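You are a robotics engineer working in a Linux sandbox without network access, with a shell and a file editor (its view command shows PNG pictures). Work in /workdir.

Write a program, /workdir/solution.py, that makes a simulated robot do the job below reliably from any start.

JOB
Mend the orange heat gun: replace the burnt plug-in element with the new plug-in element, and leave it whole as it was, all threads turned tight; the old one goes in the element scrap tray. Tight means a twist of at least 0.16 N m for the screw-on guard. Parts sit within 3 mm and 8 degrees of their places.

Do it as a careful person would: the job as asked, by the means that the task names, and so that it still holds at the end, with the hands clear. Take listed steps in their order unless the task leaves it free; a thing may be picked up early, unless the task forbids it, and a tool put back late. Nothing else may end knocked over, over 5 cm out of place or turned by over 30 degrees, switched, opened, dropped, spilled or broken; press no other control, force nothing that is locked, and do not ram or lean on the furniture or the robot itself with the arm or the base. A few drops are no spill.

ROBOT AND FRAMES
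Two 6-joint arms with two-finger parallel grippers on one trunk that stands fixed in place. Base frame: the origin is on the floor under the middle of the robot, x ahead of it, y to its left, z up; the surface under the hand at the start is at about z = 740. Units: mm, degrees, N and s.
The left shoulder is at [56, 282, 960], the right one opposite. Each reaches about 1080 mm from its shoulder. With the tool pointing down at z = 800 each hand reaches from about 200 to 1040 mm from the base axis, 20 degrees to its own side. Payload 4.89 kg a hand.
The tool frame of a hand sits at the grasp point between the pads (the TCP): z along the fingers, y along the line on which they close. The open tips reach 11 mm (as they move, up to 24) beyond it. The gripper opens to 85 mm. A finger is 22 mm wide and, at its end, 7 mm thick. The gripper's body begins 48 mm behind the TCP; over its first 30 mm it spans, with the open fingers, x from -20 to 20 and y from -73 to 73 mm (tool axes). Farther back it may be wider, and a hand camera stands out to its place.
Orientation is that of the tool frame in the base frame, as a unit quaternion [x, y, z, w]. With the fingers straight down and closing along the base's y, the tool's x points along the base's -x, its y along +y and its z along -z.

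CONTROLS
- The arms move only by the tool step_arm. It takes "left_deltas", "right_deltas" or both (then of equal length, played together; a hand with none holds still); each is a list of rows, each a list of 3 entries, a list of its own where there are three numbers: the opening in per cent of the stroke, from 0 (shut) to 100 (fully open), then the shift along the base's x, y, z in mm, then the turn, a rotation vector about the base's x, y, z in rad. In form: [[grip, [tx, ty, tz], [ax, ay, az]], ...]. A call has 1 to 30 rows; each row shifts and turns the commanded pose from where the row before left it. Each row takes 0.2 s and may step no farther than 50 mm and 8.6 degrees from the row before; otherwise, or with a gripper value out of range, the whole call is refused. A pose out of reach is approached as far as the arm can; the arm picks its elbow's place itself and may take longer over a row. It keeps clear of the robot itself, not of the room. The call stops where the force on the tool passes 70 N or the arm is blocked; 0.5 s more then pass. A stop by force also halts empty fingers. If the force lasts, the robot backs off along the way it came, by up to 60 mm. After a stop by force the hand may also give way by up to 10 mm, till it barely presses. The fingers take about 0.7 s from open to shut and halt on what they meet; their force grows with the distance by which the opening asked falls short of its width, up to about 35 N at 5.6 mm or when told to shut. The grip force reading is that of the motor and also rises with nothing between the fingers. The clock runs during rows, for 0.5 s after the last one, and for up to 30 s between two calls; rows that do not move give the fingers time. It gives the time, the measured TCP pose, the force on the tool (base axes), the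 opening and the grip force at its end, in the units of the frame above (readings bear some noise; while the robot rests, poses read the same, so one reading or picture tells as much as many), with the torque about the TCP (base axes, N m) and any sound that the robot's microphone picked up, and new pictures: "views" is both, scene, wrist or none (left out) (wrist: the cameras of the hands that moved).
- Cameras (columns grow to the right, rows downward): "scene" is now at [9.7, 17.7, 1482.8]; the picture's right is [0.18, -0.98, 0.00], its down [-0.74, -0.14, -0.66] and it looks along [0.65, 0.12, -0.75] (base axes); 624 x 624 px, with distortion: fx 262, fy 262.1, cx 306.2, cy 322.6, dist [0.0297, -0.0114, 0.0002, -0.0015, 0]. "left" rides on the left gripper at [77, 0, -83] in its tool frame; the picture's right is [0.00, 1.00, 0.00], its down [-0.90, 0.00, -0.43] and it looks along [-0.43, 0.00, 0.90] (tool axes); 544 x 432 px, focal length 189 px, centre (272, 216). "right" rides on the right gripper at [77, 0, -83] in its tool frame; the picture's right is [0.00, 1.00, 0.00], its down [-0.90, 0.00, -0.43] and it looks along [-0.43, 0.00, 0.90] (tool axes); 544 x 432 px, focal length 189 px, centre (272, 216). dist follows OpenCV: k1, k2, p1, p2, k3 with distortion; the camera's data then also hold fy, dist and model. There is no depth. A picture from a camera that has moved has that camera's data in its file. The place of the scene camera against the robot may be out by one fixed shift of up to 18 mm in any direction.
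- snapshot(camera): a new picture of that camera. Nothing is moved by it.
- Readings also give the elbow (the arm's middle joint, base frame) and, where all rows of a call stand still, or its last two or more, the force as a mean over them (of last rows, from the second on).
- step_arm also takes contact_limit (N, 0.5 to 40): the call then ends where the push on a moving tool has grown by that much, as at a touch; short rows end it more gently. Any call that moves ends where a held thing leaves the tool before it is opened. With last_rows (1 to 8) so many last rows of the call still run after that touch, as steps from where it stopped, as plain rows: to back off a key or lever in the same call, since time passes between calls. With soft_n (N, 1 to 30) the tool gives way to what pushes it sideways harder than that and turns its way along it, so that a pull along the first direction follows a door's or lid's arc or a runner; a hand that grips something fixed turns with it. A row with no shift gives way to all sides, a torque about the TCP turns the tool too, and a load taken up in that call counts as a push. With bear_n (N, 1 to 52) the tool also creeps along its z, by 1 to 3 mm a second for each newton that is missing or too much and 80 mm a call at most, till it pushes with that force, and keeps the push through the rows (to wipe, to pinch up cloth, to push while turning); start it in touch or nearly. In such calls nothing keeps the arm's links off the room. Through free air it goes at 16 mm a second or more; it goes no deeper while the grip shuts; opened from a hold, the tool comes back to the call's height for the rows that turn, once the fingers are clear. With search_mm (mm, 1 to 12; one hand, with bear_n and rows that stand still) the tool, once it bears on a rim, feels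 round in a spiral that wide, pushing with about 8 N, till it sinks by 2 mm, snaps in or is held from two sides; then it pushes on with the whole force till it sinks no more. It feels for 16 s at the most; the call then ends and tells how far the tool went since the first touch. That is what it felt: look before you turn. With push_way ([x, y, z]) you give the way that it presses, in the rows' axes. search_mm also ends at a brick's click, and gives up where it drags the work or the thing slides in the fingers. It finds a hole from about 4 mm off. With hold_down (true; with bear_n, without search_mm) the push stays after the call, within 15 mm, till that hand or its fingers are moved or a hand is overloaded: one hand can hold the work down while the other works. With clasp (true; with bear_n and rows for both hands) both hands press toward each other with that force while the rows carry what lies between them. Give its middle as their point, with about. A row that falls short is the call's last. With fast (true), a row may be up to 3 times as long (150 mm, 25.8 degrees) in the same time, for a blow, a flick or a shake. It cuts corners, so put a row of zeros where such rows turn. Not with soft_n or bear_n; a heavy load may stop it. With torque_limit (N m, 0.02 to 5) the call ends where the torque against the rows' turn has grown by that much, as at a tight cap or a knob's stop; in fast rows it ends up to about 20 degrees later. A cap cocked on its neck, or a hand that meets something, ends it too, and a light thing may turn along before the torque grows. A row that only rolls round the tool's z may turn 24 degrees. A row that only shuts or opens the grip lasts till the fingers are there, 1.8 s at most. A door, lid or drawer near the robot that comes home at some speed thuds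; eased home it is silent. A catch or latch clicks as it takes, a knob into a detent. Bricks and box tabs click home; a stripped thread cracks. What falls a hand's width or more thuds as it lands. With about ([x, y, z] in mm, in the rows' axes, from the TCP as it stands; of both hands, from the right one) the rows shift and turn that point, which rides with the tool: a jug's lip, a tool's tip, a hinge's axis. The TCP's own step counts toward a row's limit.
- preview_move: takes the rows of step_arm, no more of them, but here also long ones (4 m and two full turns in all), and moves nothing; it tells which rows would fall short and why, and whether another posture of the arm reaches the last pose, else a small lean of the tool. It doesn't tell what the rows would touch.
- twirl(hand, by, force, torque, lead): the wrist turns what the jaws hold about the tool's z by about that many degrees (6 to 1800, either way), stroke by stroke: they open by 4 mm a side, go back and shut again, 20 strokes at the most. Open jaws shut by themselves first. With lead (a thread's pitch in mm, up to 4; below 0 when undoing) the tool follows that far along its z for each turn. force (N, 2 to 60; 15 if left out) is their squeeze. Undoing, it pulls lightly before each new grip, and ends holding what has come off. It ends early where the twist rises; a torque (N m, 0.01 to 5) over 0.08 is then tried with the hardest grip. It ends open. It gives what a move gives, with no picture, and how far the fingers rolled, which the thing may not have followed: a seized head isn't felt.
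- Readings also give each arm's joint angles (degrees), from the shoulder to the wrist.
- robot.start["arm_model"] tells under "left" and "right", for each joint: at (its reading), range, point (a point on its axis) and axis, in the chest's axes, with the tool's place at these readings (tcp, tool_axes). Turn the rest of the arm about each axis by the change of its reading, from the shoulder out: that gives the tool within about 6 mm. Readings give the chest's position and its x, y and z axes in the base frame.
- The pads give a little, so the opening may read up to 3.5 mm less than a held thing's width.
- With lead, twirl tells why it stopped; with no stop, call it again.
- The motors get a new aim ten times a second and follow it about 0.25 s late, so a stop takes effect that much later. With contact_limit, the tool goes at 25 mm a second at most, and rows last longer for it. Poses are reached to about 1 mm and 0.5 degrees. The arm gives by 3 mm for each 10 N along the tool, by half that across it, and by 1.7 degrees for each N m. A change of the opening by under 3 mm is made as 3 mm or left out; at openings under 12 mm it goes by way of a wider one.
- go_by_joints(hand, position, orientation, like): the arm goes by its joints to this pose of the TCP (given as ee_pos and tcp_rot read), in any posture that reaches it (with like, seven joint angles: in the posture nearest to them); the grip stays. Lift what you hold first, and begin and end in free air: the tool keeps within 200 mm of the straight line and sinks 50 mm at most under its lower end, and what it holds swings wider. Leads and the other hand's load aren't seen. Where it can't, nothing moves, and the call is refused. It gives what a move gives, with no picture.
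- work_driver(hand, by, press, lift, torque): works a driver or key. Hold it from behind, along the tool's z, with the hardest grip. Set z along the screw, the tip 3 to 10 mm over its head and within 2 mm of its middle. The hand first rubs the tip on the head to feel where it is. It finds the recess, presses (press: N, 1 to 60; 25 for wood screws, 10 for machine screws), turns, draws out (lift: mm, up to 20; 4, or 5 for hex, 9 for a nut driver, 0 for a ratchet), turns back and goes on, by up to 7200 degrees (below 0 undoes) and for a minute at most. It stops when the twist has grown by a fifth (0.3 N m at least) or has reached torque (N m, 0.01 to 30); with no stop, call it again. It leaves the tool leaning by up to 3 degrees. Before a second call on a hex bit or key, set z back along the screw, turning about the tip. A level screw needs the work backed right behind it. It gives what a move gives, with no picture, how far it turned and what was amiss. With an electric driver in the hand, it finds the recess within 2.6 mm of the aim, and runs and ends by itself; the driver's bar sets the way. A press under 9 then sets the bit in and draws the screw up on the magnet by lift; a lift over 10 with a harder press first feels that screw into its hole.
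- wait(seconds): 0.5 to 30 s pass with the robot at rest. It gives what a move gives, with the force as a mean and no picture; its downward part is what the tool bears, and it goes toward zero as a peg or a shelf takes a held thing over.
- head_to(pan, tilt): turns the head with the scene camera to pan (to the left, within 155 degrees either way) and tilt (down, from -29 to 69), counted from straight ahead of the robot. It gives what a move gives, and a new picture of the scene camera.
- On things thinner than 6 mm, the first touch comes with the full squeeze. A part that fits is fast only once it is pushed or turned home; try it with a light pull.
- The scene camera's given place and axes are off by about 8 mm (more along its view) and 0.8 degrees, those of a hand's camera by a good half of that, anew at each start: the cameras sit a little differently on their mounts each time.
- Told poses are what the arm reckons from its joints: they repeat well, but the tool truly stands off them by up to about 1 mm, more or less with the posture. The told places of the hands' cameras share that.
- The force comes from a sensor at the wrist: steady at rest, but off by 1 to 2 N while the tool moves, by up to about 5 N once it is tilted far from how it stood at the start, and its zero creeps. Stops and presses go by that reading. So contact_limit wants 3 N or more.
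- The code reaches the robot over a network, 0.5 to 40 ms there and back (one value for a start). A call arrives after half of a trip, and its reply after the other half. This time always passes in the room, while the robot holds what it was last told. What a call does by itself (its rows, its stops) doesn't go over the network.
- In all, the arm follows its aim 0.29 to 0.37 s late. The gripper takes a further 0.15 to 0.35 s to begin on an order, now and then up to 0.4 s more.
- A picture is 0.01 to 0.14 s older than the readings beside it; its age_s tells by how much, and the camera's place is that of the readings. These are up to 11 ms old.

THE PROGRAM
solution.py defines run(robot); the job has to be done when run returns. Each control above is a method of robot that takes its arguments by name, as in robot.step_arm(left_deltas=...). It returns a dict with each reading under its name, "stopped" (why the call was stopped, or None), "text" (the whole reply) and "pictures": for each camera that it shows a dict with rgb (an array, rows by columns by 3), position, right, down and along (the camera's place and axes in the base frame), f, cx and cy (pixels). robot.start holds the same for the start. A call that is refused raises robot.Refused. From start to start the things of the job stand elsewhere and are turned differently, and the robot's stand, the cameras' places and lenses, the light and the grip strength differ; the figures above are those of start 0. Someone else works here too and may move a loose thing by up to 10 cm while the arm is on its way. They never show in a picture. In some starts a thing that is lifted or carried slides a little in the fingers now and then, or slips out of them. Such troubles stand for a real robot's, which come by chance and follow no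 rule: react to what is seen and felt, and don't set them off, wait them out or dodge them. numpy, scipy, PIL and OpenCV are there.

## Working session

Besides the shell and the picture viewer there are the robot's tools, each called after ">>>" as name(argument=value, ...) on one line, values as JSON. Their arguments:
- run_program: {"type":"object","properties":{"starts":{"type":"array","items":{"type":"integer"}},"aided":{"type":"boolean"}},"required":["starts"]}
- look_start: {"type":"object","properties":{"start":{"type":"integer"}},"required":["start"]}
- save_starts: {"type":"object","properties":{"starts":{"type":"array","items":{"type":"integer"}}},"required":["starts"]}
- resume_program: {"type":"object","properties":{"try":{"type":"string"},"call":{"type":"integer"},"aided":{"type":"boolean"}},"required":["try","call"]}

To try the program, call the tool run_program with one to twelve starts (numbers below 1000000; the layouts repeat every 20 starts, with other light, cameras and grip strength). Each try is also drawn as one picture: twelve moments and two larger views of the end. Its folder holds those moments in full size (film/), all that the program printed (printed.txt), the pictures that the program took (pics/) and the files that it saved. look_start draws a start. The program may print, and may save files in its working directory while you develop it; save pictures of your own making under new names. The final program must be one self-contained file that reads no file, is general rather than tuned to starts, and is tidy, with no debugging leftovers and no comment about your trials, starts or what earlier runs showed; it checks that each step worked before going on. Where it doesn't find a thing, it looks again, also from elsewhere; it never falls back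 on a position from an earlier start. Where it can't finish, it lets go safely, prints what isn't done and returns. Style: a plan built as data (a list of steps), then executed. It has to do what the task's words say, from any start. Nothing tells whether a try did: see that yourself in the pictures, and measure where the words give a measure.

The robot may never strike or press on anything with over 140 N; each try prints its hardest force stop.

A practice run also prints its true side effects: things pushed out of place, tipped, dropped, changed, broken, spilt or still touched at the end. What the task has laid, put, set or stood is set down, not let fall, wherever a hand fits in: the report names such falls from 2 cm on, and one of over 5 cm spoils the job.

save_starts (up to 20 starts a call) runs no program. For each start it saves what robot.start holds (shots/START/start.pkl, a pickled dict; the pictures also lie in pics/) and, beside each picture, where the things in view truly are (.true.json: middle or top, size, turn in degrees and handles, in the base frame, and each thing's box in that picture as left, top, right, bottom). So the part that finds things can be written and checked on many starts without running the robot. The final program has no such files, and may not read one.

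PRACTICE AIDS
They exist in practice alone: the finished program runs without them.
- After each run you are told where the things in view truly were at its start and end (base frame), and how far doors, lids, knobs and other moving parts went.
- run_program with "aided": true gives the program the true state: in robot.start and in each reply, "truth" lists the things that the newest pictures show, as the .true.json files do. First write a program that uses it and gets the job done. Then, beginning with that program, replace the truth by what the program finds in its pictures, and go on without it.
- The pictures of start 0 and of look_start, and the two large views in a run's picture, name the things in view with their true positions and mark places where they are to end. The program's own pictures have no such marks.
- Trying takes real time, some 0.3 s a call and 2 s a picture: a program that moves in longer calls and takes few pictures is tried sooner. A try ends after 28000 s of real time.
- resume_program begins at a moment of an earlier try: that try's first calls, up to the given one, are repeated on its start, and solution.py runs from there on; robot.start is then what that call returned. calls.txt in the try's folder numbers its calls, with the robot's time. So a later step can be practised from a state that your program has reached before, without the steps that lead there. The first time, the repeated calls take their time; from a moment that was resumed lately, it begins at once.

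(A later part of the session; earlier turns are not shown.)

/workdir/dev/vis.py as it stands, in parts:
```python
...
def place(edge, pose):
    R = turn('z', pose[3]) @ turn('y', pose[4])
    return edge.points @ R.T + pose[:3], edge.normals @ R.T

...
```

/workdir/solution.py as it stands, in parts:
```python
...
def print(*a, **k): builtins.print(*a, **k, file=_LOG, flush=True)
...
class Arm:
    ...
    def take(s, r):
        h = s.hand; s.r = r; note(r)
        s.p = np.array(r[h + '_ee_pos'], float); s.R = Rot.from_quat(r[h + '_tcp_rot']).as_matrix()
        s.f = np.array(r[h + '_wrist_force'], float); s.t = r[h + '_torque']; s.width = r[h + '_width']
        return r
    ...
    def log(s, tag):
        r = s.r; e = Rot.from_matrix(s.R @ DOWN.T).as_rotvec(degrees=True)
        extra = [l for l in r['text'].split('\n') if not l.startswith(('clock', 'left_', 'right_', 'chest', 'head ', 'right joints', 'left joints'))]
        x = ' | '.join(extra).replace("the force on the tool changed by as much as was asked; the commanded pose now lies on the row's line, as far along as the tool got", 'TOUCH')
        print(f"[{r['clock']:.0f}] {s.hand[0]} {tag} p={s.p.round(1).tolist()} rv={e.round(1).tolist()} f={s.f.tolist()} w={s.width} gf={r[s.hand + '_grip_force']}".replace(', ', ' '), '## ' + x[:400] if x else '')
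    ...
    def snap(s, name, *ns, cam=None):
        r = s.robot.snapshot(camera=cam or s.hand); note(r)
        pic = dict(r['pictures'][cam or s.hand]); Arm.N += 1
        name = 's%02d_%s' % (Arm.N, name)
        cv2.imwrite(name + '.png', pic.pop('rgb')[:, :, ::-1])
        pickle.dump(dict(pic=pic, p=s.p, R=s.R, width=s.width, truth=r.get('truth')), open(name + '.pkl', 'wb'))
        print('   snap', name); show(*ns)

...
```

```bash
cd /workdir; cat > dev/main.py <<'E'
"""Replace the burnt plug-in element of the orange heat gun.

The left hand holds the gun by its handle. The right hand takes off the nozzle, the guard and
the outlet tube with its sleeve, swaps the element and builds the hot end up again. Every part
is measured with the right hand's camera just before it is gripped or built upon.

Lengths are in mm, angles in degrees. The pose of a thing is [x, y, z, heading, tilt].
"""
from dataclasses import dataclass

import cv2
import numpy as np
from scipy.optimize import least_squares
from scipy.spatial.transform import Rotation

BENCH = 740.0           # height of the work surface
STROKE = 85.0           # widest opening of the jaws
HOVER = 38.0            # height of the TCP over a thing while it is measured
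CLEARANCE = 18.0        # gap under a carried part
GUARD_PITCH = 2.0
GUARD_TURNS = 3.0
GUARD_TORQUE = 0.3      # N m, well over the 0.16 that counts as tight
UP = np.array([0.0, 0.0, 1.0])
X, Y, Z, HEADING, TILT = range(5)


class Trouble(Exception):
    """A step did not work."""


class Dropped(Trouble):
    """The part is no longer in the hand."""


def turn(axis, degrees):
    return Rotation.from_euler(axis, degrees, degrees=True).as_matrix()


def tool(heading, lean=0.0):
    """Fingers down, with the camera toward the heading and the wrist leaning the same way."""
    return turn('z', heading) @ turn('y', lean) @ np.diag([1.0, -1.0, -1.0])


def fold(angle, period):
    return (angle + period / 2) % period - period / 2


def distance(a, b):
    return float(np.hypot(a[X] - b[X], a[Y] - b[Y]))


# ---------------------------------------------------------------- what the things look like

RISE, FALL, RIDGE = (-1, 0, 1), (1, 0, -1), (-0.5, 1, -0.5)


@dataclass
class Probes:
    """Points of a model; at each, three samples along its normal are weighed up."""
    points: np.ndarray
    normals: np.ndarray
    weights: tuple
    layer: str
    contrast: float
    gap: float = 1.2


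@dataclass
class Shape:
    probes: list
    round: bool = True      # a round shape is described with its x axis toward the camera


def circle(radius, z, start, end, count):
    angles = np.radians(start + (end - start) * (np.arange(count) + 0.5) / count)
    return np.stack([radius * np.cos(angles), radius * np.sin(angles), np.full(count, z)], 1)


def arc(radius, z, start, end, count, *look):
    return Probes(circle(radius, z, start, end, count), circle(1, 0, start, end, count), *look)


def slot_edge(half_length, half_width, end_count, *look):
    """The slot lies half a facet off the nozzle's heading, so that the pads meet flats."""
    points, normals = [], []
    for side in (1, -1):
        points += [(x, side * half_width, 0) for x in np.linspace(-23, 23, 14)]
        points += [(side * half_length, y * half_width, 0) for y in np.linspace(-0.45, 0.45, end_count)]
        normals += [(0, side, 0)] * 14 + [(side, 0, 0)] * end_count
    spin = turn('z', -HALF_FACET).T
    return Probes(np.array(points) @ spin, np.array(normals) @ spin, *look)


def coloured(layer, points, expected=True):
    points = np.array(points, float)
    return Probes(points, np.zeros_like(points), (0, 1 if expected else -1, 0), layer, 0.3)


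def outline(half_x, half_y, z):
    steps = np.linspace(-1, 1, 5)
    return [(i * half_x, j * half_y, z) for i in steps for j in steps if max(abs(i), abs(j)) == 1]


HALF_FACET = 7.5
SLOT = Shape([slot_edge(25.8, 1.3, 3, RISE, 'light', 15, 1.0),
              slot_edge(28.3, 3.45, 5, FALL, 'light', 15, 1.0)], round=False)
RIM = Shape([arc(16.55, 0, 0, 360, 60, RIDGE, 'light', 6, 1.6)])
BORE = Shape([arc(18.15, 0, 0, 360, 48, RISE, 'light', 6),
              arc(23.8, -1.4, 110, 250, 16, RISE, 'green', 6)])
CAP = Shape([arc(14.3, -1.5, 95, 265, 24, FALL, 'light', 20),
             arc(14.55, -8.2, -80, 80, 20, FALL, 'light', 20)])
SOCKET = Shape([arc(11.1, -10, 110, 250, 20, FALL, 'yellow', 8),
                arc(11.1, -2, -70, 70, 20, FALL, 'yellow', 8)])

GUN = Shape([coloured('orange', [(0, y, z) for y in (-14, 0, 14, 45) for z in (50, 65, 78)]),
             coloured('dark', [(0, y, z) for y in (-12, 12) for z in (120, 135, 150)]),
             coloured('dark', [(0, y, 45) for y in (115, 130, 145)]),
             coloured('rust', [(-51, y, 8) for y in range(-50, 180, 22)]),
             coloured('rust', [(-72, y, 0) for y in range(-50, 180, 32)], False),
             coloured('rust', [(x, y, 0) for x in (-50, -20) for y in (-76, 202)], False)], round=False)
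SPARE = Shape([coloured('white', circle(6, 91, 0, 360, 5)),
               coloured('white', circle(25, 5, -110, 110, 6)),
               coloured('bench', circle(46, 0, -115, 115, 7)),
               coloured('white', [(0, y, z) for y in (-25, 25) for z in (75, 92)] + [(0, 0, 62)], False)])
TRAY = Shape([coloured('red', outline(69, 54, 33) + outline(30, 25, 33)),
              coloured('red', outline(83, 68, 28), False)], round=False)


@dataclass(frozen=True)
class Part:
    name: str
    shape: str      # key of the shape that its top shows
    height: float
    seat: float     # its foot over the bench when it is built in
    below: float    # top of what it goes onto, over the bench
    grip: float     # the TCP over its foot
    width: float    # between the pads
    play: float     # the deepest it can be stopped by missing its seat, over that seat


SHAPES = {'slot': SLOT, 'rim': RIM, 'bore': BORE, 'cap': CAP, 'socket': SOCKET}
NOZZLE = Part('nozzle', 'slot', 58, 222, 240, 24, 40.6, 12.5)
GUARD = Part('guard', 'bore', 55, 132, 240, 63, 51.6, 10.0)
TUBE = Part('outlet tube', 'rim', 98, 142, 222, 83, 36.0, 2.0)
BURNT = Part('burnt element', 'cap', 90, 132, 142, 83, 29.0, 4.0)
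NEW = Part('new element', 'cap', 90, 132, 142, 83, 29.0, 4.0)
HOLDER_FLOOR = 3.0
TRAY_FLOOR = 4.0
HANDLE = (70.0, 75.0, 48.7)     # where it is held: out from the barrel, over the bench, width


# ---------------------------------------------------------------- seeing

class View:
    """A picture, with its camera's pose corrected by a mount error (shift, turn)."""

    def __init__(self, picture, mount=np.zeros(6)):
        self.picture = picture
        self.remount(mount)
        rgb = cv2.GaussianBlur(np.asarray(picture['rgb'], np.float32), (0, 0), 0.6)
        red, green, blue = cv2.split(rgb)
        hue, saturation, value = cv2.split(cv2.cvtColor(rgb / 255, cv2.COLOR_RGB2HSV))
        hue = (hue + 90) % 360 - 90
        bench = (hue > 85) & (hue < 185) & (saturation > 0.14) & (value > 0.06)
        level = np.median(value[bench]) if bench.sum() > 500 else np.median(value)
        colours = {
            'bench': bench,
            'red': (hue > -15) & (hue < 7.5) & (saturation > 0.45) & (value > 0.12),
            'rust': (hue >= 7.5) & (hue < 32) & (saturation > 0.4),
            'orange': (hue > 13) & (hue < 32) & (saturation > 0.6) & (value > 0.9 * level),
            'white': (saturation < 0.3) & (value > 1.35 * level),
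            'dark': (value < 0.75 * level) & ((saturation < 0.5) | (value < 0.1))}
        self.layers = {name: 2 * mask.astype(np.float32) - 1 for name, mask in colours.items()}
        self.layers.update(light=(red + green + blue) / 3, yellow=(red + green) / 2 - blue,
                           green=green - (red + blue) / 2)

    def remount(self, mount):
        axes = np.array([self.picture[key] for key in ('right', 'down', 'along')], float)
        self.origin = np.array(self.picture['position'], float) + mount[:3] @ axes
        self.axes = Rotation.from_rotvec(mount[3:], degrees=True).as_matrix() @ axes

    def pixels(self, points):
        picture = self.picture
        local = (points - self.origin) @ self.axes.T
        depth = np.maximum(local[..., 2], 1e-3)
        x, y = local[..., 0] / depth, local[..., 1] / depth
        if picture.get('dist') is not None:
            k1, k2, p1, p2, k3 = picture['dist']
            square = np.minimum(x * x + y * y, 2.5)
            scale = 1 + square * (k1 + square * (k2 + square * k3))
            x, y = (x * scale + 2 * p1 * x * y + p2 * (square + 2 * x * x),
                    y * scale + 2 * p2 * x * y + p1 * (square + 2 * y * y))
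        return np.stack([picture['cx'] + picture['f'] * x,
                         picture['cy'] + picture.get('fy', picture['f']) * y], -1) - 0.5

    def sample(self, layer, points):
        """Values of a layer at a table of points."""
        pixels = np.clip(self.pixels(points), -9, 9999).astype(np.float32)
        return cv2.remap(self.layers[layer], pixels, None, cv2.INTER_LINEAR)

    def attitude(self, shape, pose):
        away = self.origin - pose[:3]
        heading = np.degrees(np.arctan2(away[Y], away[X])) if shape.round else pose[HEADING]
        return turn('z', heading) @ turn('y', pose[TILT])

    def response(self, probes, points, normals):
        return sum(weight * self.sample(probes.layer, points + side * probes.gap * normals)
                   for side, weight in zip((-1, 0, 1), probes.weights) if weight) / probes.contrast

    def scores(self, shape, pose, shifts):
        """How well the shape matches at each of the shifts from the pose, from -1 to 1."""
        attitude = self.attitude(shape, pose).T
        return np.concatenate([
            np.tanh(self.response(probes, (probes.points @ attitude + pose[:3])[:, None] + shifts,
                                  (probes.normals @ attitude)[:, None]))
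            for probes in shape.probes]).mean(0)

    def search(self, shape, pose, radius, turns=(0,), step=1.25):
        """The best score and pose within the radius, at the pose's height."""
        grid = np.arange(-(radius // step), radius // step + 1) * step
        shifts = np.array([(x, y, 0) for x in grid for y in grid if np.hypot(x, y) <= radius])
        tiles = np.round(shifts / (64 * step)) @ (1, 1000, 0)
        best = (-1.0, pose)
        for tile in np.unique(tiles):
            middle = shifts[tiles == tile].mean(0)
            local = shifts[tiles == tile] - middle
            for spin in turns:
                trial = pose + [*middle, spin, 0]
                scores = self.scores(shape, trial, local)
                if scores.max() > best[0]:
                    best = (scores.max(), trial + [*local[scores.argmax()], 0, 0])
        return best

    def search_colours(self, shape, near, radius, turns=(0,), step=6.0):
        """Like search, for a thing on the bench; gives the middle of the best matches."""
        pose = self.search(shape, np.array([near[X], near[Y], BENCH, 0, 0]), radius, turns, step)[1]
        grid = np.linspace(-2.5 * step, 2.5 * step, 15)
        shifts = np.array([(x, y, 0) for x in grid for y in grid])
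        scores = self.scores(shape, pose, shifts)
        return scores.max(), pose + [*shifts[scores > scores.max() - 0.04].mean(0), 0, 0]

    def trace(self, shape, pose, reach):
        """For each probe the pixel of its edge, the direction across that edge and a weight."""
        attitude = self.attitude(shape, pose).T
        steps = np.linspace(-reach, reach, 41)
        found = []
        for probes in shape.probes:
            points, normals = probes.points @ attitude + pose[:3], probes.normals @ attitude
            profile = self.response(probes, points[:, None] + steps[:, None] * normals[:, None], normals[:, None])
            profile = cv2.GaussianBlur(profile, (9, 1), 1.5, borderType=cv2.BORDER_REPLICATE)
            peak = profile.argmax(1)
            weight = np.clip(profile.max(1) - 0.3, 0, 1) * (peak > 0) * (peak < len(steps) - 1)
            edge = points + steps[peak, None] * normals
            pixel = self.pixels(edge)
            along = self.pixels(edge + 0.1 * np.cross(normals, attitude[2])) - pixel
            across = along[:, ::-1] * (1, -1) / np.linalg.norm(along, axis=1, keepdims=True)
            found.append((pixel, across, weight))
        return [np.concatenate(column) for column in zip(*found)]

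    def misfit(self, shape, pose, edges):
        pixel, across, weight = edges
        points = np.concatenate([probes.points for probes in shape.probes])
        return weight * ((self.pixels(points @ self.attitude(shape, pose).T + pose[:3]) - pixel) * across).sum(1)

    def support(self, shape, pose):
        """The share of the shape's probes that lie on an edge."""
        edges = self.trace(shape, pose, 1.4)
        return float(np.mean((edges[2] > 0.15) & (np.abs(self.misfit(shape, pose, edges)) < 0.9 * edges[2])))


def solve(residuals, size):
    start = least_squares(residuals, np.zeros(size), loss='soft_l1', f_scale=0.5).x
    return least_squares(residuals, start, loss='cauchy', f_scale=0.4).x


def fit(views, shape, pose, free):
    """Move the free entries of the pose till the shape lies on the edges in all views."""
    moves = np.eye(5)[list(free) + ([] if shape.round else [HEADING])]
    for reach in (2.5, 1.8, 1.4):
        traced = [view.trace(shape, pose, reach) for view in views]

        def residuals(change):
            misfits = [view.misfit(shape, pose + change @ moves, edges) for view, edges in zip(views, traced)]
            return np.concatenate(misfits + [0.03 * change])

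        pose = pose + solve(residuals, len(moves)) @ moves
    return pose


def fit_mount(sightings, cap):
    """The camera's mount error and the cap's pose that explain all sightings of the cap."""
    spread = np.array([6, 6, 6, 0.5, 0.5, 0.5, 50, 50, 0.7])

    def residuals(values):
        for view, _ in sightings:
            view.remount(values[:6])
        misfits = [view.misfit(CAP, cap + [*values[6:], 0, 0], edges) for view, edges in sightings]
        return np.concatenate(misfits + [0.4 * values / spread])

    values = solve(residuals, 9)
    residuals(values)
    return values[:6], cap + [*values[6:], 0, 0]


# ---------------------------------------------------------------- moving

class Arm:
    """One arm. Both arms share the newest readings."""

    def __init__(self, robot, side, readings):
        self.robot, self.side, self.readings = robot, side, readings
        self.opening = STROKE

    def reading(self, name):
        return np.array(self.readings[f'{self.side}_{name}'], float)

    @property
    def position(self):
        return self.reading('ee_pos')

    @property
    def rotation(self):
        return Rotation.from_quat(self.reading('tcp_rot')).as_matrix()

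    @property
    def width(self):
        return float(self.reading('width'))

    def call(self, control, **arguments):
        reply = getattr(self.robot, control)(**arguments)
        self.readings.update(reply)
        return reply

    def row(self, shift=(0, 0, 0), spin=(0, 0, 0)):
        return [100 * self.opening / STROKE, [float(v) for v in shift], [float(v) for v in spin]]

    def play(self, rows, **options):
        """Run the rows; the reply's "stopped" is set only by a touch that was asked for."""
        reply = self.call('step_arm', **{f'{self.side}_deltas': rows}, **options)
        if reply['stopped'] and 'left the tool' in reply['stopped']:
            raise Dropped('the part slipped out of the fingers')
        if reply['stopped'] and 'contact_limit' not in options:
            raise Trouble(f'the {self.side} arm was stopped: {reply["stopped"]}')
        return reply

    def force(self):
        """The mean force on the resting tool."""
        self.call('wait', seconds=0.5)
        return self.reading('mean force')

    def set_opening(self, opening):
        self.opening = min(opening, STROKE)
        self.play([self.row()] * 2)

    def roll(self, degrees):
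        count = int(abs(degrees) // 23) + 1
        self.play([self.row(spin=np.radians(degrees / count) * self.rotation[:, 2])] * count + [self.row()])

    def unwind(self, rotation):
        """Do a long roll toward the rotation first, the way that the wrist has room for."""
        quaternion = Rotation.from_matrix(self.rotation.T @ rotation).as_quat()
        twist = fold(2 * np.degrees(np.arctan2(quaternion[2], quaternion[3])), 360)
        wrist = self.reading('joint angles')[-1]
        twist = fold(wrist + twist, 360) - wrist
        if abs(twist) > 100:
            self.roll(twist)

    def move(self, position, rotation=None, touch=None):
        """Go straight to the pose. With touch (N), tell whether something stopped the hand."""
        spin = np.zeros(3)
        if rotation is not None:
            self.unwind(rotation)
            spin = Rotation.from_matrix(rotation @ self.rotation.T).as_rotvec()
        shift = np.asarray(position, float) - self.position
        count = min(int(max(np.linalg.norm(shift) / 35, np.degrees(np.linalg.norm(spin)) / 8)) + 1, 29)
        rows = [self.row(shift / count, spin / count)] * count
        if touch:
            return bool(self.play(rows, contact_limit=touch)['stopped'])
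        self.play(rows + [self.row()])
        if np.linalg.norm(position - self.position) > 8:
            raise Trouble(f'the {self.side} hand cannot reach {np.round(position)}')
        return False

    def move_z(self, z, touch=None):
        return self.move([*self.position[:2], z], touch=touch)

    def settle(self, position, rotation):
        for _ in range(3):
            self.move(position, rotation)
            if distance(position, self.position) < 0.3:
                break

    def travel(self, position, rotation, height):
        """Rise to the height, cross over and come down to the position."""
        if self.position[Z] < height - 2:
            self.move_z(height)
        self.move([*position[:2], max(height, position[Z])], rotation)
        if position[Z] < height - 2:
            self.move(position, rotation)

    def reaches(self, position, rotation):
        spin = Rotation.from_matrix(rotation @ self.rotation.T).as_rotvec()
        reply = self.robot.preview_move(**{f'{self.side}_deltas': [self.row(position - self.position, spin)]})
        return 'short by' not in reply['text']

    def twirl(self, **arguments):
        reply = self.call('twirl', hand=self.side, **arguments)
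        self.opening = 0.0 if 'still held' in (reply['stopped'] or '') else self.width
        return reply['stopped'] or '', abs(reply['fingers rolled'])


@dataclass
class Hold:
    """How a part sits in the right hand."""
    part: Part
    top: np.ndarray     # the middle of its top, in the tool's frame
    spin: float         # its heading less the hand's
    lean: float         # the lean of the hand at which it is upright
    bias: np.ndarray    # what a fit in the hand's picture adds to its pose


# ---------------------------------------------------------------- the job

class Job:
    def __init__(self, robot):
        self.robot = robot
        readings = dict(robot.start)
        self.left, self.right = Arm(robot, 'left', readings), Arm(robot, 'right', readings)
        self.mount = np.zeros(6)
        self.lean = 0.0
        self.heading = -90 + HALF_FACET     # of the right hand at work, and of the nozzle
        self.axis = None                    # x and y of the gun's barrel
        self.overview = None
        self.tray = None
        self.places = {}                    # part -> pose of its top where it stands loose
        self.hold = None
        self.gun_held = False

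    # ---- looking

    def look(self):
        return View(self.right.call('snapshot', camera='right')['pictures']['right'], self.mount)

    def on_gun(self, height):
        return np.array([*self.axis, BENCH + height, self.heading, 0.0])

    def gun_frame(self, x, y, z):
        """A point given from the foot of the barrel, with y along the handle."""
        return np.array([*self.axis, BENCH]) + turn('z', self.heading + 90 - HALF_FACET) @ [x, y, z]

    @property
    def ceiling(self):
        """The height at which the hand and its load clear everything on the bench."""
        return BENCH + max(part.below + part.grip for part in (GUARD, TUBE)) + CLEARANCE

    def go(self, position, rotation):
        """Take the right hand there, over the top of the gun unless it is close by."""
        near = distance(position, self.right.position) < 45
        self.right.travel(position, rotation, position[Z] if near else self.ceiling)

    def sight(self, shape, guess, radius, turns=(0,)):
        """One picture: the view and the pose of the shape near the guess, or None."""
        view = self.look()
        score, pose = view.search(shape, guess, radius, (0,) if shape.round else turns)
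        pose = fit([view], shape, pose, (X, Y))
        return (view, pose) if score > 0.45 and view.support(shape, pose) > 0.5 else None

    def seek(self, shape, guess, radius):
        """Look for the shape from higher up, from several sides."""
        rotation = tool(self.heading, self.lean)
        for side in ((0, 0), (-60, -50), (-60, 50), (0, -90), (-110, 0)):
            height = min(guess[Z] + 130, self.ceiling)
            self.go(np.array([*(guess[:2] + side), height if side == (0, 0) else self.ceiling]), rotation)
            seen = self.sight(shape, guess, radius, range(-88, 89, 4))
            if seen:
                return seen[1]
        return None

    def measure(self, shape, guess, what, radius=40):
        """The pose of a shape that stands still, from two opposite sides."""
        for _ in range(7):
            heading = self.heading if shape.round else guess[HEADING]
            self.go(guess[:3] + HOVER * UP, tool(heading, self.lean))
            first = self.sight(shape, guess, 25, range(-12, 13, 3))
            if first is None:
                guess = self.seek(shape, guess, radius)
                if guess is None:
                    break
            elif distance(first[1], guess) > 12:
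                guess = first[1]
            else:
                self.right.roll(180)
                second = self.sight(shape, first[1], 18, (-3, 0, 3))
                self.right.roll(-180)
                if second:
                    views = (first[0], second[0])
                    pose = self.triangulate(shape, first, second)
                    if min(view.support(shape, pose) for view in views) > 0.45:
                        return pose
                guess = first[1]
        raise Trouble(f'the {what} is not to be seen')

    @staticmethod
    def triangulate(shape, first, second):
        rays = [pose[:3] - view.origin for view, pose in (first, second)]
        lengths = np.linalg.lstsq(np.stack([rays[0], -rays[1]], 1), second[0].origin - first[0].origin, rcond=None)[0]
        start = np.array([*(first[0].origin + lengths[0] * rays[0]), *first[1][3:]])
        return fit((first[0], second[0]), shape, start, (X, Y, Z))

    def measure_on_gun(self, shape, height, what):
        pose = self.measure(shape, self.on_gun(height), what)
        self.axis = pose[:2]
        return pose

    def measure_built_in(self, part):
        return self.measure_on_gun(SHAPES[part.shape], part.seat + part.height, part.name)

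    # ---- getting ready

    def find_gun(self):
        views = [View(picture) for picture in self.robot.start['pictures'].values()]
        for direction in ((0, 50), (25, 45), (-25, 45), (0, 35), None):
            score, pose = max((view.search_colours(GUN, (650, 100), 450, range(-30, 31, 15), 8) for view in views),
                              key=lambda match: match[0])
            if score > 0.65:
                self.axis, self.heading = pose[:2], self.heading + pose[HEADING]
                return
            if direction:
                reply = self.right.call('head_to', pan=direction[0], tilt=direction[1])
                views = [View(reply['pictures']['scene'])]
        raise Trouble('the gun is not to be seen')

    def find_new_element(self):
        self.left.opening = 72.0
        self.left.move([self.axis[X] - 80, self.axis[Y] + 300, BENCH + 410], tool(90))
        for side in ((-50, -130), (-90, -230), (-130, -40), (-10, -260)):
            self.right.move([*(self.axis + side), BENCH + 380], tool(180))
            view = self.look()
            self.overview = self.overview or view
            score, pose = view.search_colours(SPARE, self.axis, 420, step=4)
            if score > 0.7:
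                self.places[NEW] = pose + [0, 0, HOLDER_FLOOR + NEW.height, 0, 0]
                return
        raise Trouble('the new element is not to be seen')

    def calibrate_camera(self):
        """Find how the camera sits on the hand by looking at the element's cap from all round."""
        stations = [(-90, 0, 0, 130), (-90, 0, 0, 30), (-180, 25, 0, 40), (-180, 0, -60, 70),
                    (-270, 0, 0, 30), (-270, 0, 0, 130), (-180, 0, 20, 100)]
        for _ in range(3):
            cap, sightings = self.places[NEW], []
            self.right.move([*cap[:2], cap[Z] + 170], tool(-90))
            for heading, lean, aside, height in stations:
                self.right.move(cap[:3] + [0, aside, height], tool(heading, lean))
                view = self.look()
                score, pose = view.search(CAP, cap, 30)
                pose = fit([view], CAP, pose, (X, Y, Z))
                if score > 0.5 and view.support(CAP, pose) > 0.6:
                    sightings.append((view, view.trace(CAP, pose, 1.4)))
                    self.mount, cap = fit_mount(sightings, self.places[NEW])
            if sum(view.support(CAP, cap) > 0.65 for view, _ in sightings) >= len(stations) - 1:
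                self.places[NEW] = cap
                self.overview.remount(self.mount)
                return
            self.mount = np.zeros(6)
            self.right.move_z(self.ceiling)
            self.find_new_element()
        raise Trouble('the views of the new element do not agree')

    def measure_gun(self):
        """Lean the hand as little as lets it reach over the gun; find the barrel's axis."""
        guess = self.on_gun(NOZZLE.seat + NOZZLE.height)
        score, pose = self.overview.search(SLOT, guess, 70, range(-20, 21, 4))
        if score > 0.45:
            self.axis, self.heading = pose[:2], pose[HEADING]
        self.right.travel(self.gun_frame(-40, -130, self.ceiling - BENCH), tool(self.heading), self.ceiling)
        top = np.array([*self.axis, self.ceiling + 22])
        leans = [lean for lean in (0, 6, 12, 18, 24) if self.right.reaches(top, tool(self.heading, lean))]
        if not leans:
            raise Trouble('the gun is out of reach')
        self.lean = leans[0]
        self.heading = self.measure_on_gun(SLOT, NOZZLE.seat + NOZZLE.height, NOZZLE.name)[HEADING]

    def share_out_bench(self):
        """Find the tray, and a bare spot on the bench for each part that comes off."""
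        score, self.tray = self.overview.search_colours(TRAY, self.axis, 480, range(0, 180, 12))
        if score < 0.7:
            self.tray = self.find_tray(self.gun_frame(-80, -220, 0), 400)
        step = 5.0
        offsets = np.stack(np.meshgrid(np.arange(-400, 0, step), np.arange(-520, 220, step), [0.0], indexing='ij'), -1)[:, :, 0]
        points = offsets + [*self.axis, BENCH]
        bare = cv2.medianBlur((self.overview.sample('bench', points) > 0).astype(np.uint8), 7)
        room = step * cv2.distanceTransform(np.pad(bare, 1), cv2.DIST_L2, 5)[1:-1, 1:-1]

        def away_from(place):
            return np.linalg.norm(points[..., :2] - place[:2], axis=-1)

        spare = np.minimum.reduce([room - 65, away_from(self.tray) - 160, away_from(self.places[NEW]) - 140,
                                   -140 - offsets[..., X], 70 - offsets[..., Y]])
        for part, wanted in ((NOZZLE, 25), (GUARD, 5), (TUBE, 5)):
            merit = np.minimum(spare, wanted) - 0.05 * away_from(self.axis)
            best = np.unravel_index(merit.argmax(), merit.shape)
            if spare[best] < -15:
                raise Trouble('there is no room on the bench')
            self.places[part] = np.array([*points[best][:2], BENCH + part.height, self.heading, 0.0])
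            spare = np.minimum(spare, away_from(self.places[part]) - 110)

    def find_tray(self, near, radius):
        for side in ((0, 0), (-70, 0), (-40, -110), (-90, 90)):
            self.go(np.array([*(near[:2] + side), self.ceiling]), tool(self.heading, self.lean))
            score, pose = self.look().search_colours(TRAY, near, radius, range(0, 180, 12))
            if score > 0.65:
                return pose
        raise Trouble('the scrap tray is not to be seen')

    def hold_gun(self):
        out, height, width = HANDLE
        rotation = tool(self.heading + 180 - HALF_FACET, 30)
        handle, along, across = self.gun_frame(0, out, height), rotation[:, 2], rotation[:, 1]
        self.left.move(handle - 150 * along, rotation)
        self.left.move(handle - 55 * along, rotation)
        self.gun_held = True
        if self.left.move(handle, rotation, touch=8):
            raise Trouble('the left hand does not get round the handle')
        unloaded = self.left.force()
        self.left.set_opening(0)
        for _ in range(4):
            strain = (self.left.force() - unloaded) @ across
            if abs(strain) < 1.5:
                break
            self.left.play([self.left.row(0.15 * strain * across)])
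        if abs(self.left.width - width) > 4:
            raise Trouble('the left hand did not get hold of the handle')

    def let_go_of_gun(self):
        if self.gun_held:
            self.left.set_opening(72)
            self.left.move(self.left.position - 150 * self.left.rotation[:, 2])
            self.gun_held = False

    # ---- gripping and carrying

    def hand_heading(self):
        side = -self.right.rotation[:, 1]
        return np.degrees(np.arctan2(side[Y], side[X])) - 90

    def held_pose(self):
        hand, hold = self.right, self.hold
        heading = self.hand_heading()
        lean = -np.degrees(np.arcsin(hand.rotation[Z, 0]))
        return np.array([*(hand.position + hand.rotation @ hold.top), heading + hold.spin, lean - hold.lean])

    def hand_for(self, pose):
        """The hand's position and rotation that put the held part upright at the pose."""
        rotation = tool(pose[HEADING] - self.hold.spin, self.hold.lean)
        return pose[:3] - rotation @ self.hold.top, rotation

    def grasp(self, part, pose):
        """Grip the part that stands at the pose; False if it is no longer there."""
        hand, shape = self.right, SHAPES[part.shape]
        heading = self.heading if shape.round else pose[HEADING]
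        rotation = tool(heading, self.lean)
        target = pose[:3] + (part.grip - part.height) * UP
        hand.opening = part.width + 24
        hand.settle([*pose[:2], pose[Z] + 26], rotation)
        seen = self.sight(shape, pose, 6)
        if not seen or distance(seen[1], pose) > 3 or hand.move(target, rotation, touch=5):
            hand.move_z(pose[Z] + HOVER)
            return False
        hand.settle(target, rotation)
        hand.set_opening(0)
        if abs(hand.width - part.width) > 2.5:
            self.release(part)
            return False
        top = hand.rotation.T @ (pose[:3] - hand.position) * (1, 0, 1)
        self.hold = Hold(part, top, 0.0, self.lean, np.zeros(5))
        view, held = self.look(), self.held_pose()
        if not shape.round:
            held = view.search(shape, held, 2.5, np.arange(-10, 11, 2.5))[1]
            self.hold.spin = fit([view], shape, held, (X, Y))[HEADING] - self.hand_heading()
        self.hold.bias = self.fit_in_hand(view, self.held_pose()) - self.held_pose()
        return True

    def fit_in_hand(self, view, pose):
        shape = SHAPES[self.hold.part.shape]
        return fit([view], shape, pose, (X, Y, Z, TILT) if shape.round else (X, Y))

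    def check_hold(self):
        """Look at the part in the hand; True if it still sits as it was gripped."""
        hand, hold = self.right, self.hold
        shape = SHAPES[hold.part.shape]
        if hand.width < hold.part.width - 8:
            raise Dropped(f'the {hold.part.name} is no longer in the hand')
        view, expected = self.look(), self.held_pose()
        seen = self.fit_in_hand(view, expected + hold.bias)
        change = seen - hold.bias - expected
        return view.support(shape, seen) > 0.35 and distance(change, (0, 0)) < 1.5 and abs(change[TILT]) < 2

    def release(self, part):
        hand = self.right
        hand.set_opening(part.width + 22)
        self.hold = None
        hand.move_z(hand.position[Z] + part.height - part.grip + HOVER)
        hand.opening = STROKE

    def carry_to(self, pose, gap):
        """Bring the held part to a gap over the pose."""
        position, rotation = self.hand_for(pose)
        self.go(position + gap * UP, rotation)

    def set_down(self, pose):
        """Stand the held part at the pose and see that it stays."""
        part = self.hold.part
        self.carry_to(pose, 45)
        self.check_hold()
        position, rotation = self.hand_for(pose)
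        if not self.right.move(position - 10 * UP, rotation, touch=4):
            raise Trouble(f'the {part.name} did not meet the surface')
        self.release(part)
        self.places[part] = pose
        seen = self.sight(SHAPES[part.shape], pose, 25, range(-12, 13, 3))
        self.places[part] = seen[1] if seen else self.measure(SHAPES[part.shape], pose, part.name, 150)

    def pick_up(self, part):
        """Grip a part that stands loose, wherever it has got to."""
        shape = SHAPES[part.shape]
        for _ in range(5):
            height = self.places[part][Z]
            pose = self.measure(shape, self.places[part], part.name, 150)
            pose[HEADING] = self.heading + fold(pose[HEADING] - self.heading, 180)
            if abs(pose[Z] - height) < 3:
                pose[Z] = height
                self.places[part] = pose
                if self.grasp(part, pose):
                    return
        raise Trouble(f'the {part.name} cannot be gripped')

    # ---- taking apart

    def grip_on_gun(self, part):
        for _ in range(3):
            pose = self.measure_built_in(part)
            if self.grasp(part, pose):
                return
        raise Trouble(f'the {part.name} cannot be gripped')

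    def pull_off(self, part):
        """Pull a push fit apart, the left hand pressing down as hard as the right one pulls."""
        left, right = self.left, self.right
        self.grip_on_gun(part)
        start, unloaded, pressed = right.position[Z], right.force()[Z], 3.0
        left.play([left.row(-pressed * UP)])
        try:
            for _ in range(20):
                press = 2.0 if pressed < 14 and unloaded - right.reading('wrist_force')[Z] > 0.9 * pressed else 0.0
                pressed += press
                right.play([right.row(2.5 * UP), right.row()], left_deltas=[left.row(-press * UP), left.row()])
                if right.position[Z] > start + part.below - part.seat + 2:
                    return
            raise Trouble(f'the {part.name} does not come off')
        finally:
            left.play([left.row(pressed * UP)])

    def lift_off(self, part):
        self.grip_on_gun(part)
        if self.right.move_z(BENCH + part.below + part.grip + 5, touch=6):
            raise Trouble(f'the {part.name} does not come off')

    def centre_on_guard(self, rise):
        """Put the open hand round the guard, square to it, at whatever roll it has."""
        hand = self.right
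        hand.opening = GUARD.width + 16
        hand.settle([*self.axis, BENCH + GUARD.seat + GUARD.grip + 1 + rise], tool(self.hand_heading()))

    def unscrew(self, part):
        hand = self.right
        self.measure_built_in(TUBE)
        target = np.array([*self.axis, BENCH + part.seat + part.grip + 1])
        hand.move(target + 28 * UP, tool(self.heading))
        if hand.move(target, touch=5):
            raise Trouble('the hand does not get round the guard')
        for _ in range(6):
            self.centre_on_guard(0)
            why, _ = hand.twirl(by=-405, force=30, lead=-GUARD_PITCH)
            if 'come off' in why:
                break
        else:
            raise Trouble('the guard does not come off its thread')
        resting = self.on_gun(part.seat + part.height + GUARD_PITCH * GUARD_TURNS)
        hand.move_z(resting[Z] + part.grip - part.height - 4, touch=4)
        hand.set_opening(part.width + 16)
        target = resting[:3] + (part.grip - part.height) * UP
        rotation = tool(self.heading, self.lean)
        hand.settle(target, rotation)
        hand.set_opening(0)
        if abs(hand.width - part.width) > 2.5:
            raise Trouble('the guard cannot be gripped')
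        self.hold = Hold(part, hand.rotation.T @ (resting[:3] - hand.position) * (1, 0, 1), 0.0, self.lean, np.zeros(5))
        if hand.move_z(BENCH + part.below + part.grip + 5, touch=6):
            raise Trouble('the guard does not come off')

    def park(self, part):
        self.set_down(self.places[part])

    def scrap(self, part):
        """Stand the part in the middle of the tray, once the tray is seen to stand still."""
        for _ in range(6):
            pose = np.array([*self.tray[:2], BENCH + TRAY_FLOOR + part.height, self.heading, 0.0])
            self.carry_to(pose, 110)
            score, seen = self.look().search_colours(TRAY, self.tray, 140, range(0, 180, 12))
            if score > 0.55 and distance(seen, self.tray) < 9:
                self.set_down(pose)
                return
            self.tray = seen if score > 0.55 else self.find_tray(self.tray, 250)
        raise Trouble('the scrap tray does not stand still')

    # ---- building up

    def fit_part(self, part, base, pushed=False):
        """Fetch the part and lower it onto the shape that tops the gun; push it home if need be."""
        hand = self.right
        for _ in range(4):
            seat = self.measure_on_gun(SHAPES[base], part.below, f'seat of the {part.name}')
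            seat[Z], seat[HEADING] = BENCH + part.seat + part.height, self.heading
            self.pick_up(part)
            hand.move_z(hand.position[Z] + 40)
            if self.lower_onto(part, seat):
                if pushed:
                    self.push_home(seat)
                if part is not GUARD:
                    self.release(part)
                return
            self.set_down(self.places[part])
        raise Trouble(f'the {part.name} does not go onto its seat')

    def lower_onto(self, part, seat):
        """True once the part is down on its seat; else it is left hanging over the gun."""
        hand, over = self.right, part.below - part.seat
        for aside in ((0, 0), (0, 1.3), (0, -1.3), (1.3, 0), (-1.3, 0)):
            self.carry_to(seat, over + CLEARANCE)
            if not self.check_hold():
                return False
            position, rotation = self.hand_for(seat + [*aside, 0, 0, 0])
            hand.settle(position + (over + 4) * UP, rotation)
            hand.move(position - 4 * UP, rotation, touch=4)
            if hand.position[Z] < position[Z] + part.play:
                return True
        self.carry_to(seat, over + CLEARANCE)
        return False

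    def push_home(self, seat):
        hand = self.right
        for _ in range(16):
            reply = hand.play([hand.row(-2 * UP), hand.row()])
            if 'snap' in str(reply.get('heard')) or hand.reading('wrist_force')[Z] > 50:
                break
        hand.play([hand.row(0.3 * max(hand.reading('wrist_force')[Z] - 2, 0) * UP)])

    def check_seated(self, part):
        pose = self.measure_built_in(part)
        if abs(pose[Z] - BENCH - part.seat - part.height) > 2:
            raise Trouble(f'the {part.name} is not down on its seat')
        if part is NOZZLE and abs(fold(pose[HEADING] - self.heading, 180)) > 5:
            raise Trouble('the nozzle stands askew')

    def screw_tight(self, part):
        hand = self.right
        hand.set_opening(part.width + 16)
        self.hold = None
        turned = 0.0
        for _ in range(6):
            self.centre_on_guard(2)
            why, rolled = hand.twirl(by=405, force=20, lead=GUARD_PITCH, torque=GUARD_TORQUE)
            turned += rolled
            if 'torque asked' in why:
                break
        else:
            raise Trouble('the guard does not get tight')
        hand.set_opening(part.width + 24)
        hand.opening = STROKE
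        hand.move_z(BENCH + TUBE.seat + TUBE.height + 18)
        if turned < 360 * (GUARD_TURNS - 0.6):
            raise Trouble('the guard jams before it is down')

    def withdraw(self):
        self.right.travel(self.gun_frame(-150, -200, self.ceiling + 60 - BENCH), tool(self.heading), self.ceiling)

    def give_up(self):
        """Put down what is held and take both hands away, as far as that can be done."""
        for action in (lambda: self.hold and self.set_down(self.places[self.hold.part]),
                       lambda: self.right.set_opening(STROKE),
                       lambda: self.axis is not None and self.withdraw(),
                       self.let_go_of_gun):
            try:
                action()
            except (Trouble, self.robot.Refused) as trouble:
                print(f'While letting go: {trouble}')


PLAN = [
    ('find the gun', Job.find_gun),
    ('find the new element', Job.find_new_element),
    ('calibrate the hand camera', Job.calibrate_camera),
    ('measure the gun', Job.measure_gun),
    ('find the tray and room for the parts', Job.share_out_bench),
    ('hold the gun', Job.hold_gun),
    ('pull the nozzle off', Job.pull_off, NOZZLE),
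    ('put the nozzle down', Job.park, NOZZLE),
    ('unscrew the guard', Job.unscrew, GUARD),
    ('put the guard down', Job.park, GUARD),
    ('lift the tube and its sleeve off', Job.lift_off, TUBE),
    ('put the tube down', Job.park, TUBE),
    ('pull the burnt element out', Job.pull_off, BURNT),
    ('put the burnt element in the scrap tray', Job.scrap, BURNT),
    ('plug the new element in', Job.fit_part, NEW, 'socket', True),
    ('check the new element', Job.check_seated, NEW),
    ('put the tube and its sleeve back', Job.fit_part, TUBE, 'cap'),
    ('check the tube', Job.check_seated, TUBE),
    ('put the guard on', Job.fit_part, GUARD, 'rim'),
    ('screw the guard tight', Job.screw_tight, GUARD),
    ('push the nozzle on', Job.fit_part, NOZZLE, 'rim', True),
    ('let go of the gun', Job.let_go_of_gun),
    ('check the nozzle', Job.check_seated, NOZZLE),
    ('take the hands away', Job.withdraw),
]


def run(robot):
    job = Job(robot)
    for index, (words, action, *arguments) in enumerate(PLAN):
        try:
            action(job, *arguments)
        except (Trouble, robot.Refused) as trouble:
            print(f'Could not {words}: {trouble}.')
            job.give_up()
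            print('Not done: ' + '; '.join(step[0] for step in PLAN[index:]) + '.')
            return
    print('The heat gun is mended.')
E
cat > dev/wrap.py <<'E'


# ======== development wrapper (logging only) ========
import builtins as _b, pickle as _pk, time as _t, traceback as _tb
np.set_printoptions(suppress=True, linewidth=250, precision=2)
_LOG = open('log.txt', 'a'); _TR = {}; _N = [0]
def _log(*a): _b.print(*a, file=_LOG, flush=True)
def _truth(n):
    key = {'outlet tube': 'tube', 'burnt element': 'burnt', 'new element': 'new p'}.get(n, n)
    o = [o for k, o in _TR.items() if key in k]
    return ' '.join(f"T[{key} {o['centre']} top {o['foot_top_z'][1]} yaw {o['yaw']} tilt {o['tilt']}]" for o in o[:1]).replace('.0', '')
class _Spy:
    def __init__(s, robot): s._r = robot; s.start = robot.start; s.Refused = robot.Refused; s.seen(robot.start)
    def seen(s, r):
        for o in r.get('truth') or []:
            if 'centre' in o: _TR[o['name']] = o
        r.pop('truth', None)
    def __getattr__(s, name):
        def f(**k):
            r = getattr(s._r, name)(**k); _N[0] += 1; tr = r.get('truth'); s.seen(r)
            h = 'left' if 'left_deltas' in k and 'right_deltas' not in k else 'right'
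            if name == 'snapshot':
                pic = dict(r['pictures'][k['camera']]); fn = 'v%03d' % _N[0]
                cv2.imwrite(fn + '.png', pic.pop('rgb')[:, :, ::-1]); _pk.dump(dict(pic=pic, p=r['right_ee_pos'], q=r['right_tcp_rot'], truth=tr, mount=_JOB[0].mount), open(fn + '.pkl', 'wb'))
                _log(f'  #{_N[0]} snap'); return r
            if name == 'preview_move': _log(f'  #{_N[0]} preview', r['text'][:300].replace('\n', '|')); return r
            x = ' | '.join(l for l in r['text'].split('\n') if not l.startswith(('clock', 'left_', 'right_', 'chest', 'head ', 'right joints', 'left joints')))
            x = x.replace("the force on the tool changed by as much as was asked; the commanded pose now lies on the row's line, as far along as the tool got", 'TOUCH')
            R = Rotation.from_quat(r[h + '_tcp_rot']).as_matrix()
            hd = np.degrees(np.arctan2(R[1, 0], R[0, 0])); both = f" L={r['left_ee_pos']} {r['left_wrist_force']}" if 'left_deltas' in k and 'right_deltas' in k else ''
            _log(f"  #{_N[0]} [{r['clock']:.0f}] {h[0]} {name[:5]}{'*' if 'contact_limit' in k else ''} p={r[h + '_ee_pos']} h={hd:.1f} z={np.degrees(R[:2, 2]).round(1).tolist()} j7={r[h + '_joint angles'][-1]} f={r[h + '_wrist_force']} w={r[h + '_width']}{both}".replace(', ', ' '), '## ' + x[:400] if x else '')
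            return r
        return f
def _show(v):
    if isinstance(v, Part): return v.name
    if isinstance(v, Shape): return [k for k, s in {**SHAPES, 'gun': GUN, 'spare': SPARE, 'tray': TRAY}.items() if s is v][0]
    if isinstance(v, View): return 'view'
    if isinstance(v, tuple) and v and isinstance(v[0], View): return _show(v[1])
    if isinstance(v, (tuple, list)): return '(' + ' '.join(map(_show, v)) + ')'
    if isinstance(v, (float, np.floating)): return f'{v:.2f}'
    return ' '.join(str(v).split())
def _trace(cls, name, before=False):
    f = getattr(cls, name)
    def g(s, *a, **k):
        if before: _log(f'> {name}', *map(_show, a))
        r = f(s, *a, **k)
        t = [_truth(x.name) for x in a if isinstance(x, Part)] + [_truth(x) for x in a if isinstance(x, str)]
        if name in ('check_hold', 'fit_in_hand') and s.hold: t = [_truth(s.hold.part.name), 'expected', _show(s.held_pose()), 'bias', _show(s.hold.bias)]
        if name == 'sight' and r: t = ['support %.2f' % r[0].support(a[0], r[1])]
        if name == 'fit_in_hand': t += ['support %.2f' % a[0].support(SHAPES[s.hold.part.shape], r)]
        _log(f'< {name}', *map(_show, a[:1]), '->', _show(r), *t)
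        return r
    setattr(cls, name, g)
for _n in ('sight', 'measure', 'check_hold', 'fit_in_hand'): _trace(Job, _n)
for _n in ('seek', 'grasp', 'set_down', 'lower_onto', 'push_home', 'pick_up'): _trace(Job, _n, True)
_trace(View, 'search_colours')
_fm = fit_mount
def fit_mount(s, c):
    r = _fm(s, c); _log('< mount', r[0], r[1], [round(v.support(CAP, r[1]), 2) for v, _ in s]); return r
_JOB = []; _init = Job.__init__
def _i(s, robot): _init(s, robot); _JOB.append(s)
Job.__init__ = _i
def _step(words, f):
    def g(job, *a):
        _log('=====', words); return f(job, *a)
    return g
PLAN = [(w, _step(w, f), *a) for w, f, *a in PLAN][:_STEPS]
_run = run
def run(robot):
    try: _run(_Spy(robot))
    except Exception: _log(_tb.format_exc()); raise
    _log('FINAL', *[_truth(n) for n in ('nozzle', 'guard', 'tube', 'sleeve', 'new p', 'burnt', 'body')], 'lean', _JOB[0].lean)
E
cat > dev/mk.sh <<'E'
#!/bin/bash
# usage: mk.sh [steps] [extra python]
cd /workdir; { cat dev/main.py; echo "_STEPS = ${1:-99}"; echo -e "$2"; cat dev/wrap.py; } > solution.py; python3 -c "
import ast;ast.parse(open('/workdir/solution.py').read())"
E
chmod +x dev/mk.sh; dev/mk.sh 6; cd /tmp && python3 -c "
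import sys; sys.path.insert(0,'/workdir'); import solution"
```

```text
(no output)
```

>>> run_program(starts=[16], aided=true)

```text
start 16: the program crashed; ended at 6 s after 3 calls; force stops 0; side effects: none; picture: runs/019_start16/film.png
truly, at the start (base frame, mm): flanged outlet tube middle [700.0, 170.0, 931.0], turned -90.0 degrees; new plug-in element middle [780.0, 0.0, 788.0], turned -90.0 degrees; screw-on guard middle [700.0, 170.0, 899.0], turned -90.0 degrees; wide nozzle middle [700.0, 170.0, 991.0], turned -90.0 degrees; element scrap tray top [614.0, -12.0, 744.0], turned 90.0 degrees
truly, at the end (base frame, mm): flanged outlet tube middle [700.0, 170.0, 931.0], turned -90.0 degrees; new plug-in element middle [780.0, 0.0, 788.0], turned -90.0 degrees; screw-on guard middle [700.0, 170.0, 899.0], turned -90.0 degrees; wide nozzle middle [700.0, 170.0, 991.0], turned -90.0 degrees; element scrap tray top [614.0, -12.0, 744.0], turned 90.0 degrees; stripped gun body middle [700.0, 235.0, 815.0], turned -90.0 degrees; element scrap tray middle [614.0, -12.0, 757.0], turned 90.0 degrees; guide pillar middle [705.0, 695.0, 777.0], turned -90.0 degrees
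Traceback (most recent call last):
  File "solution.py", line 1010, in run
    try: _run(_Spy(robot))
         ~~~~^^^^^^^^^^^^^
  File "solution.py", line 932, in run
    action(job, *arguments)
    ~~~~~~^^^^^^^^^^^^^^^^^
  File "solution.py", line 1005, in g
    _log('=====', words); return f(job, *a)
                                 ~^^^^^^^^^
  File "solution.py", line 538, in find_new_element
    view = self.look()
  File "solution.py", line 442, in look
    return View(self.right.call('snapshot', camera='right')['pictures']['right'], self.mount)
                ~~~~~~~~~~~~~~~^^^^^^^^^^^^^^^^^^^^^^^^^^^^
  File "solution.py", line 330, in call
    reply = getattr(self.robot, control)(**arguments)
  File "solution.py", line 964, in f
    cv2.imwrite(fn + '.png', pic.pop('rgb')[:, :, ::-1]); _pk.dump(dict(pic=pic, p=r['right_ee_pos'], q=r['right_tcp_rot'], truth=tr, mount=_JOB[0].mount), open(fn + '.pkl', 'wb'))
                                                                                   ~^^^^^^^^^^^^^^^^
KeyError: 'right_ee_pos'
```

```bash
cd /workdir; sed -i "s/p=r\['right_ee_pos'\], q=r\['right_tcp_rot'\]/p=_JOB[0].right.position, R=_JOB[0].right.rotation/" dev/wrap.py; dev/mk.sh 6
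```

```text
(no output)
```

>>> run_program(starts=[16], aided=true)

```text
start 16: the program ran to its end; ended at 51 s after 37 calls; force stops 0; side effects: rg body is still touched; picture: runs/020_start16/film.png
truly, at the start (base frame, mm): flanged outlet tube middle [700.0, 170.0, 931.0], turned -90.0 degrees; new plug-in element middle [780.0, 0.0, 788.0], turned -90.0 degrees; screw-on guard middle [700.0, 170.0, 899.0], turned -90.0 degrees; wide nozzle middle [700.0, 170.0, 991.0], turned -90.0 degrees; element scrap tray top [614.0, -12.0, 744.0], turned 90.0 degrees
truly, at the end (base frame, mm): flanged outlet tube middle [700.0, 170.0, 931.0], turned -90.0 degrees; new plug-in element middle [780.0, 0.0, 788.0], turned -90.0 degrees; screw-on guard middle [700.0, 170.0, 899.0], turned -90.0 degrees; wide nozzle middle [700.0, 170.0, 991.0], turned -90.0 degrees; element scrap tray top [614.0, -12.0, 744.0], turned 90.0 degrees; stripped gun body middle [700.0, 235.0, 815.0], turned -90.0 degrees; hot end leaflet middle [939.0, 375.0, 873.0], turned -95.0 degrees; element scrap tray middle [614.0, -12.0, 757.0], turned 90.0 degrees
The heat gun is mended.
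```

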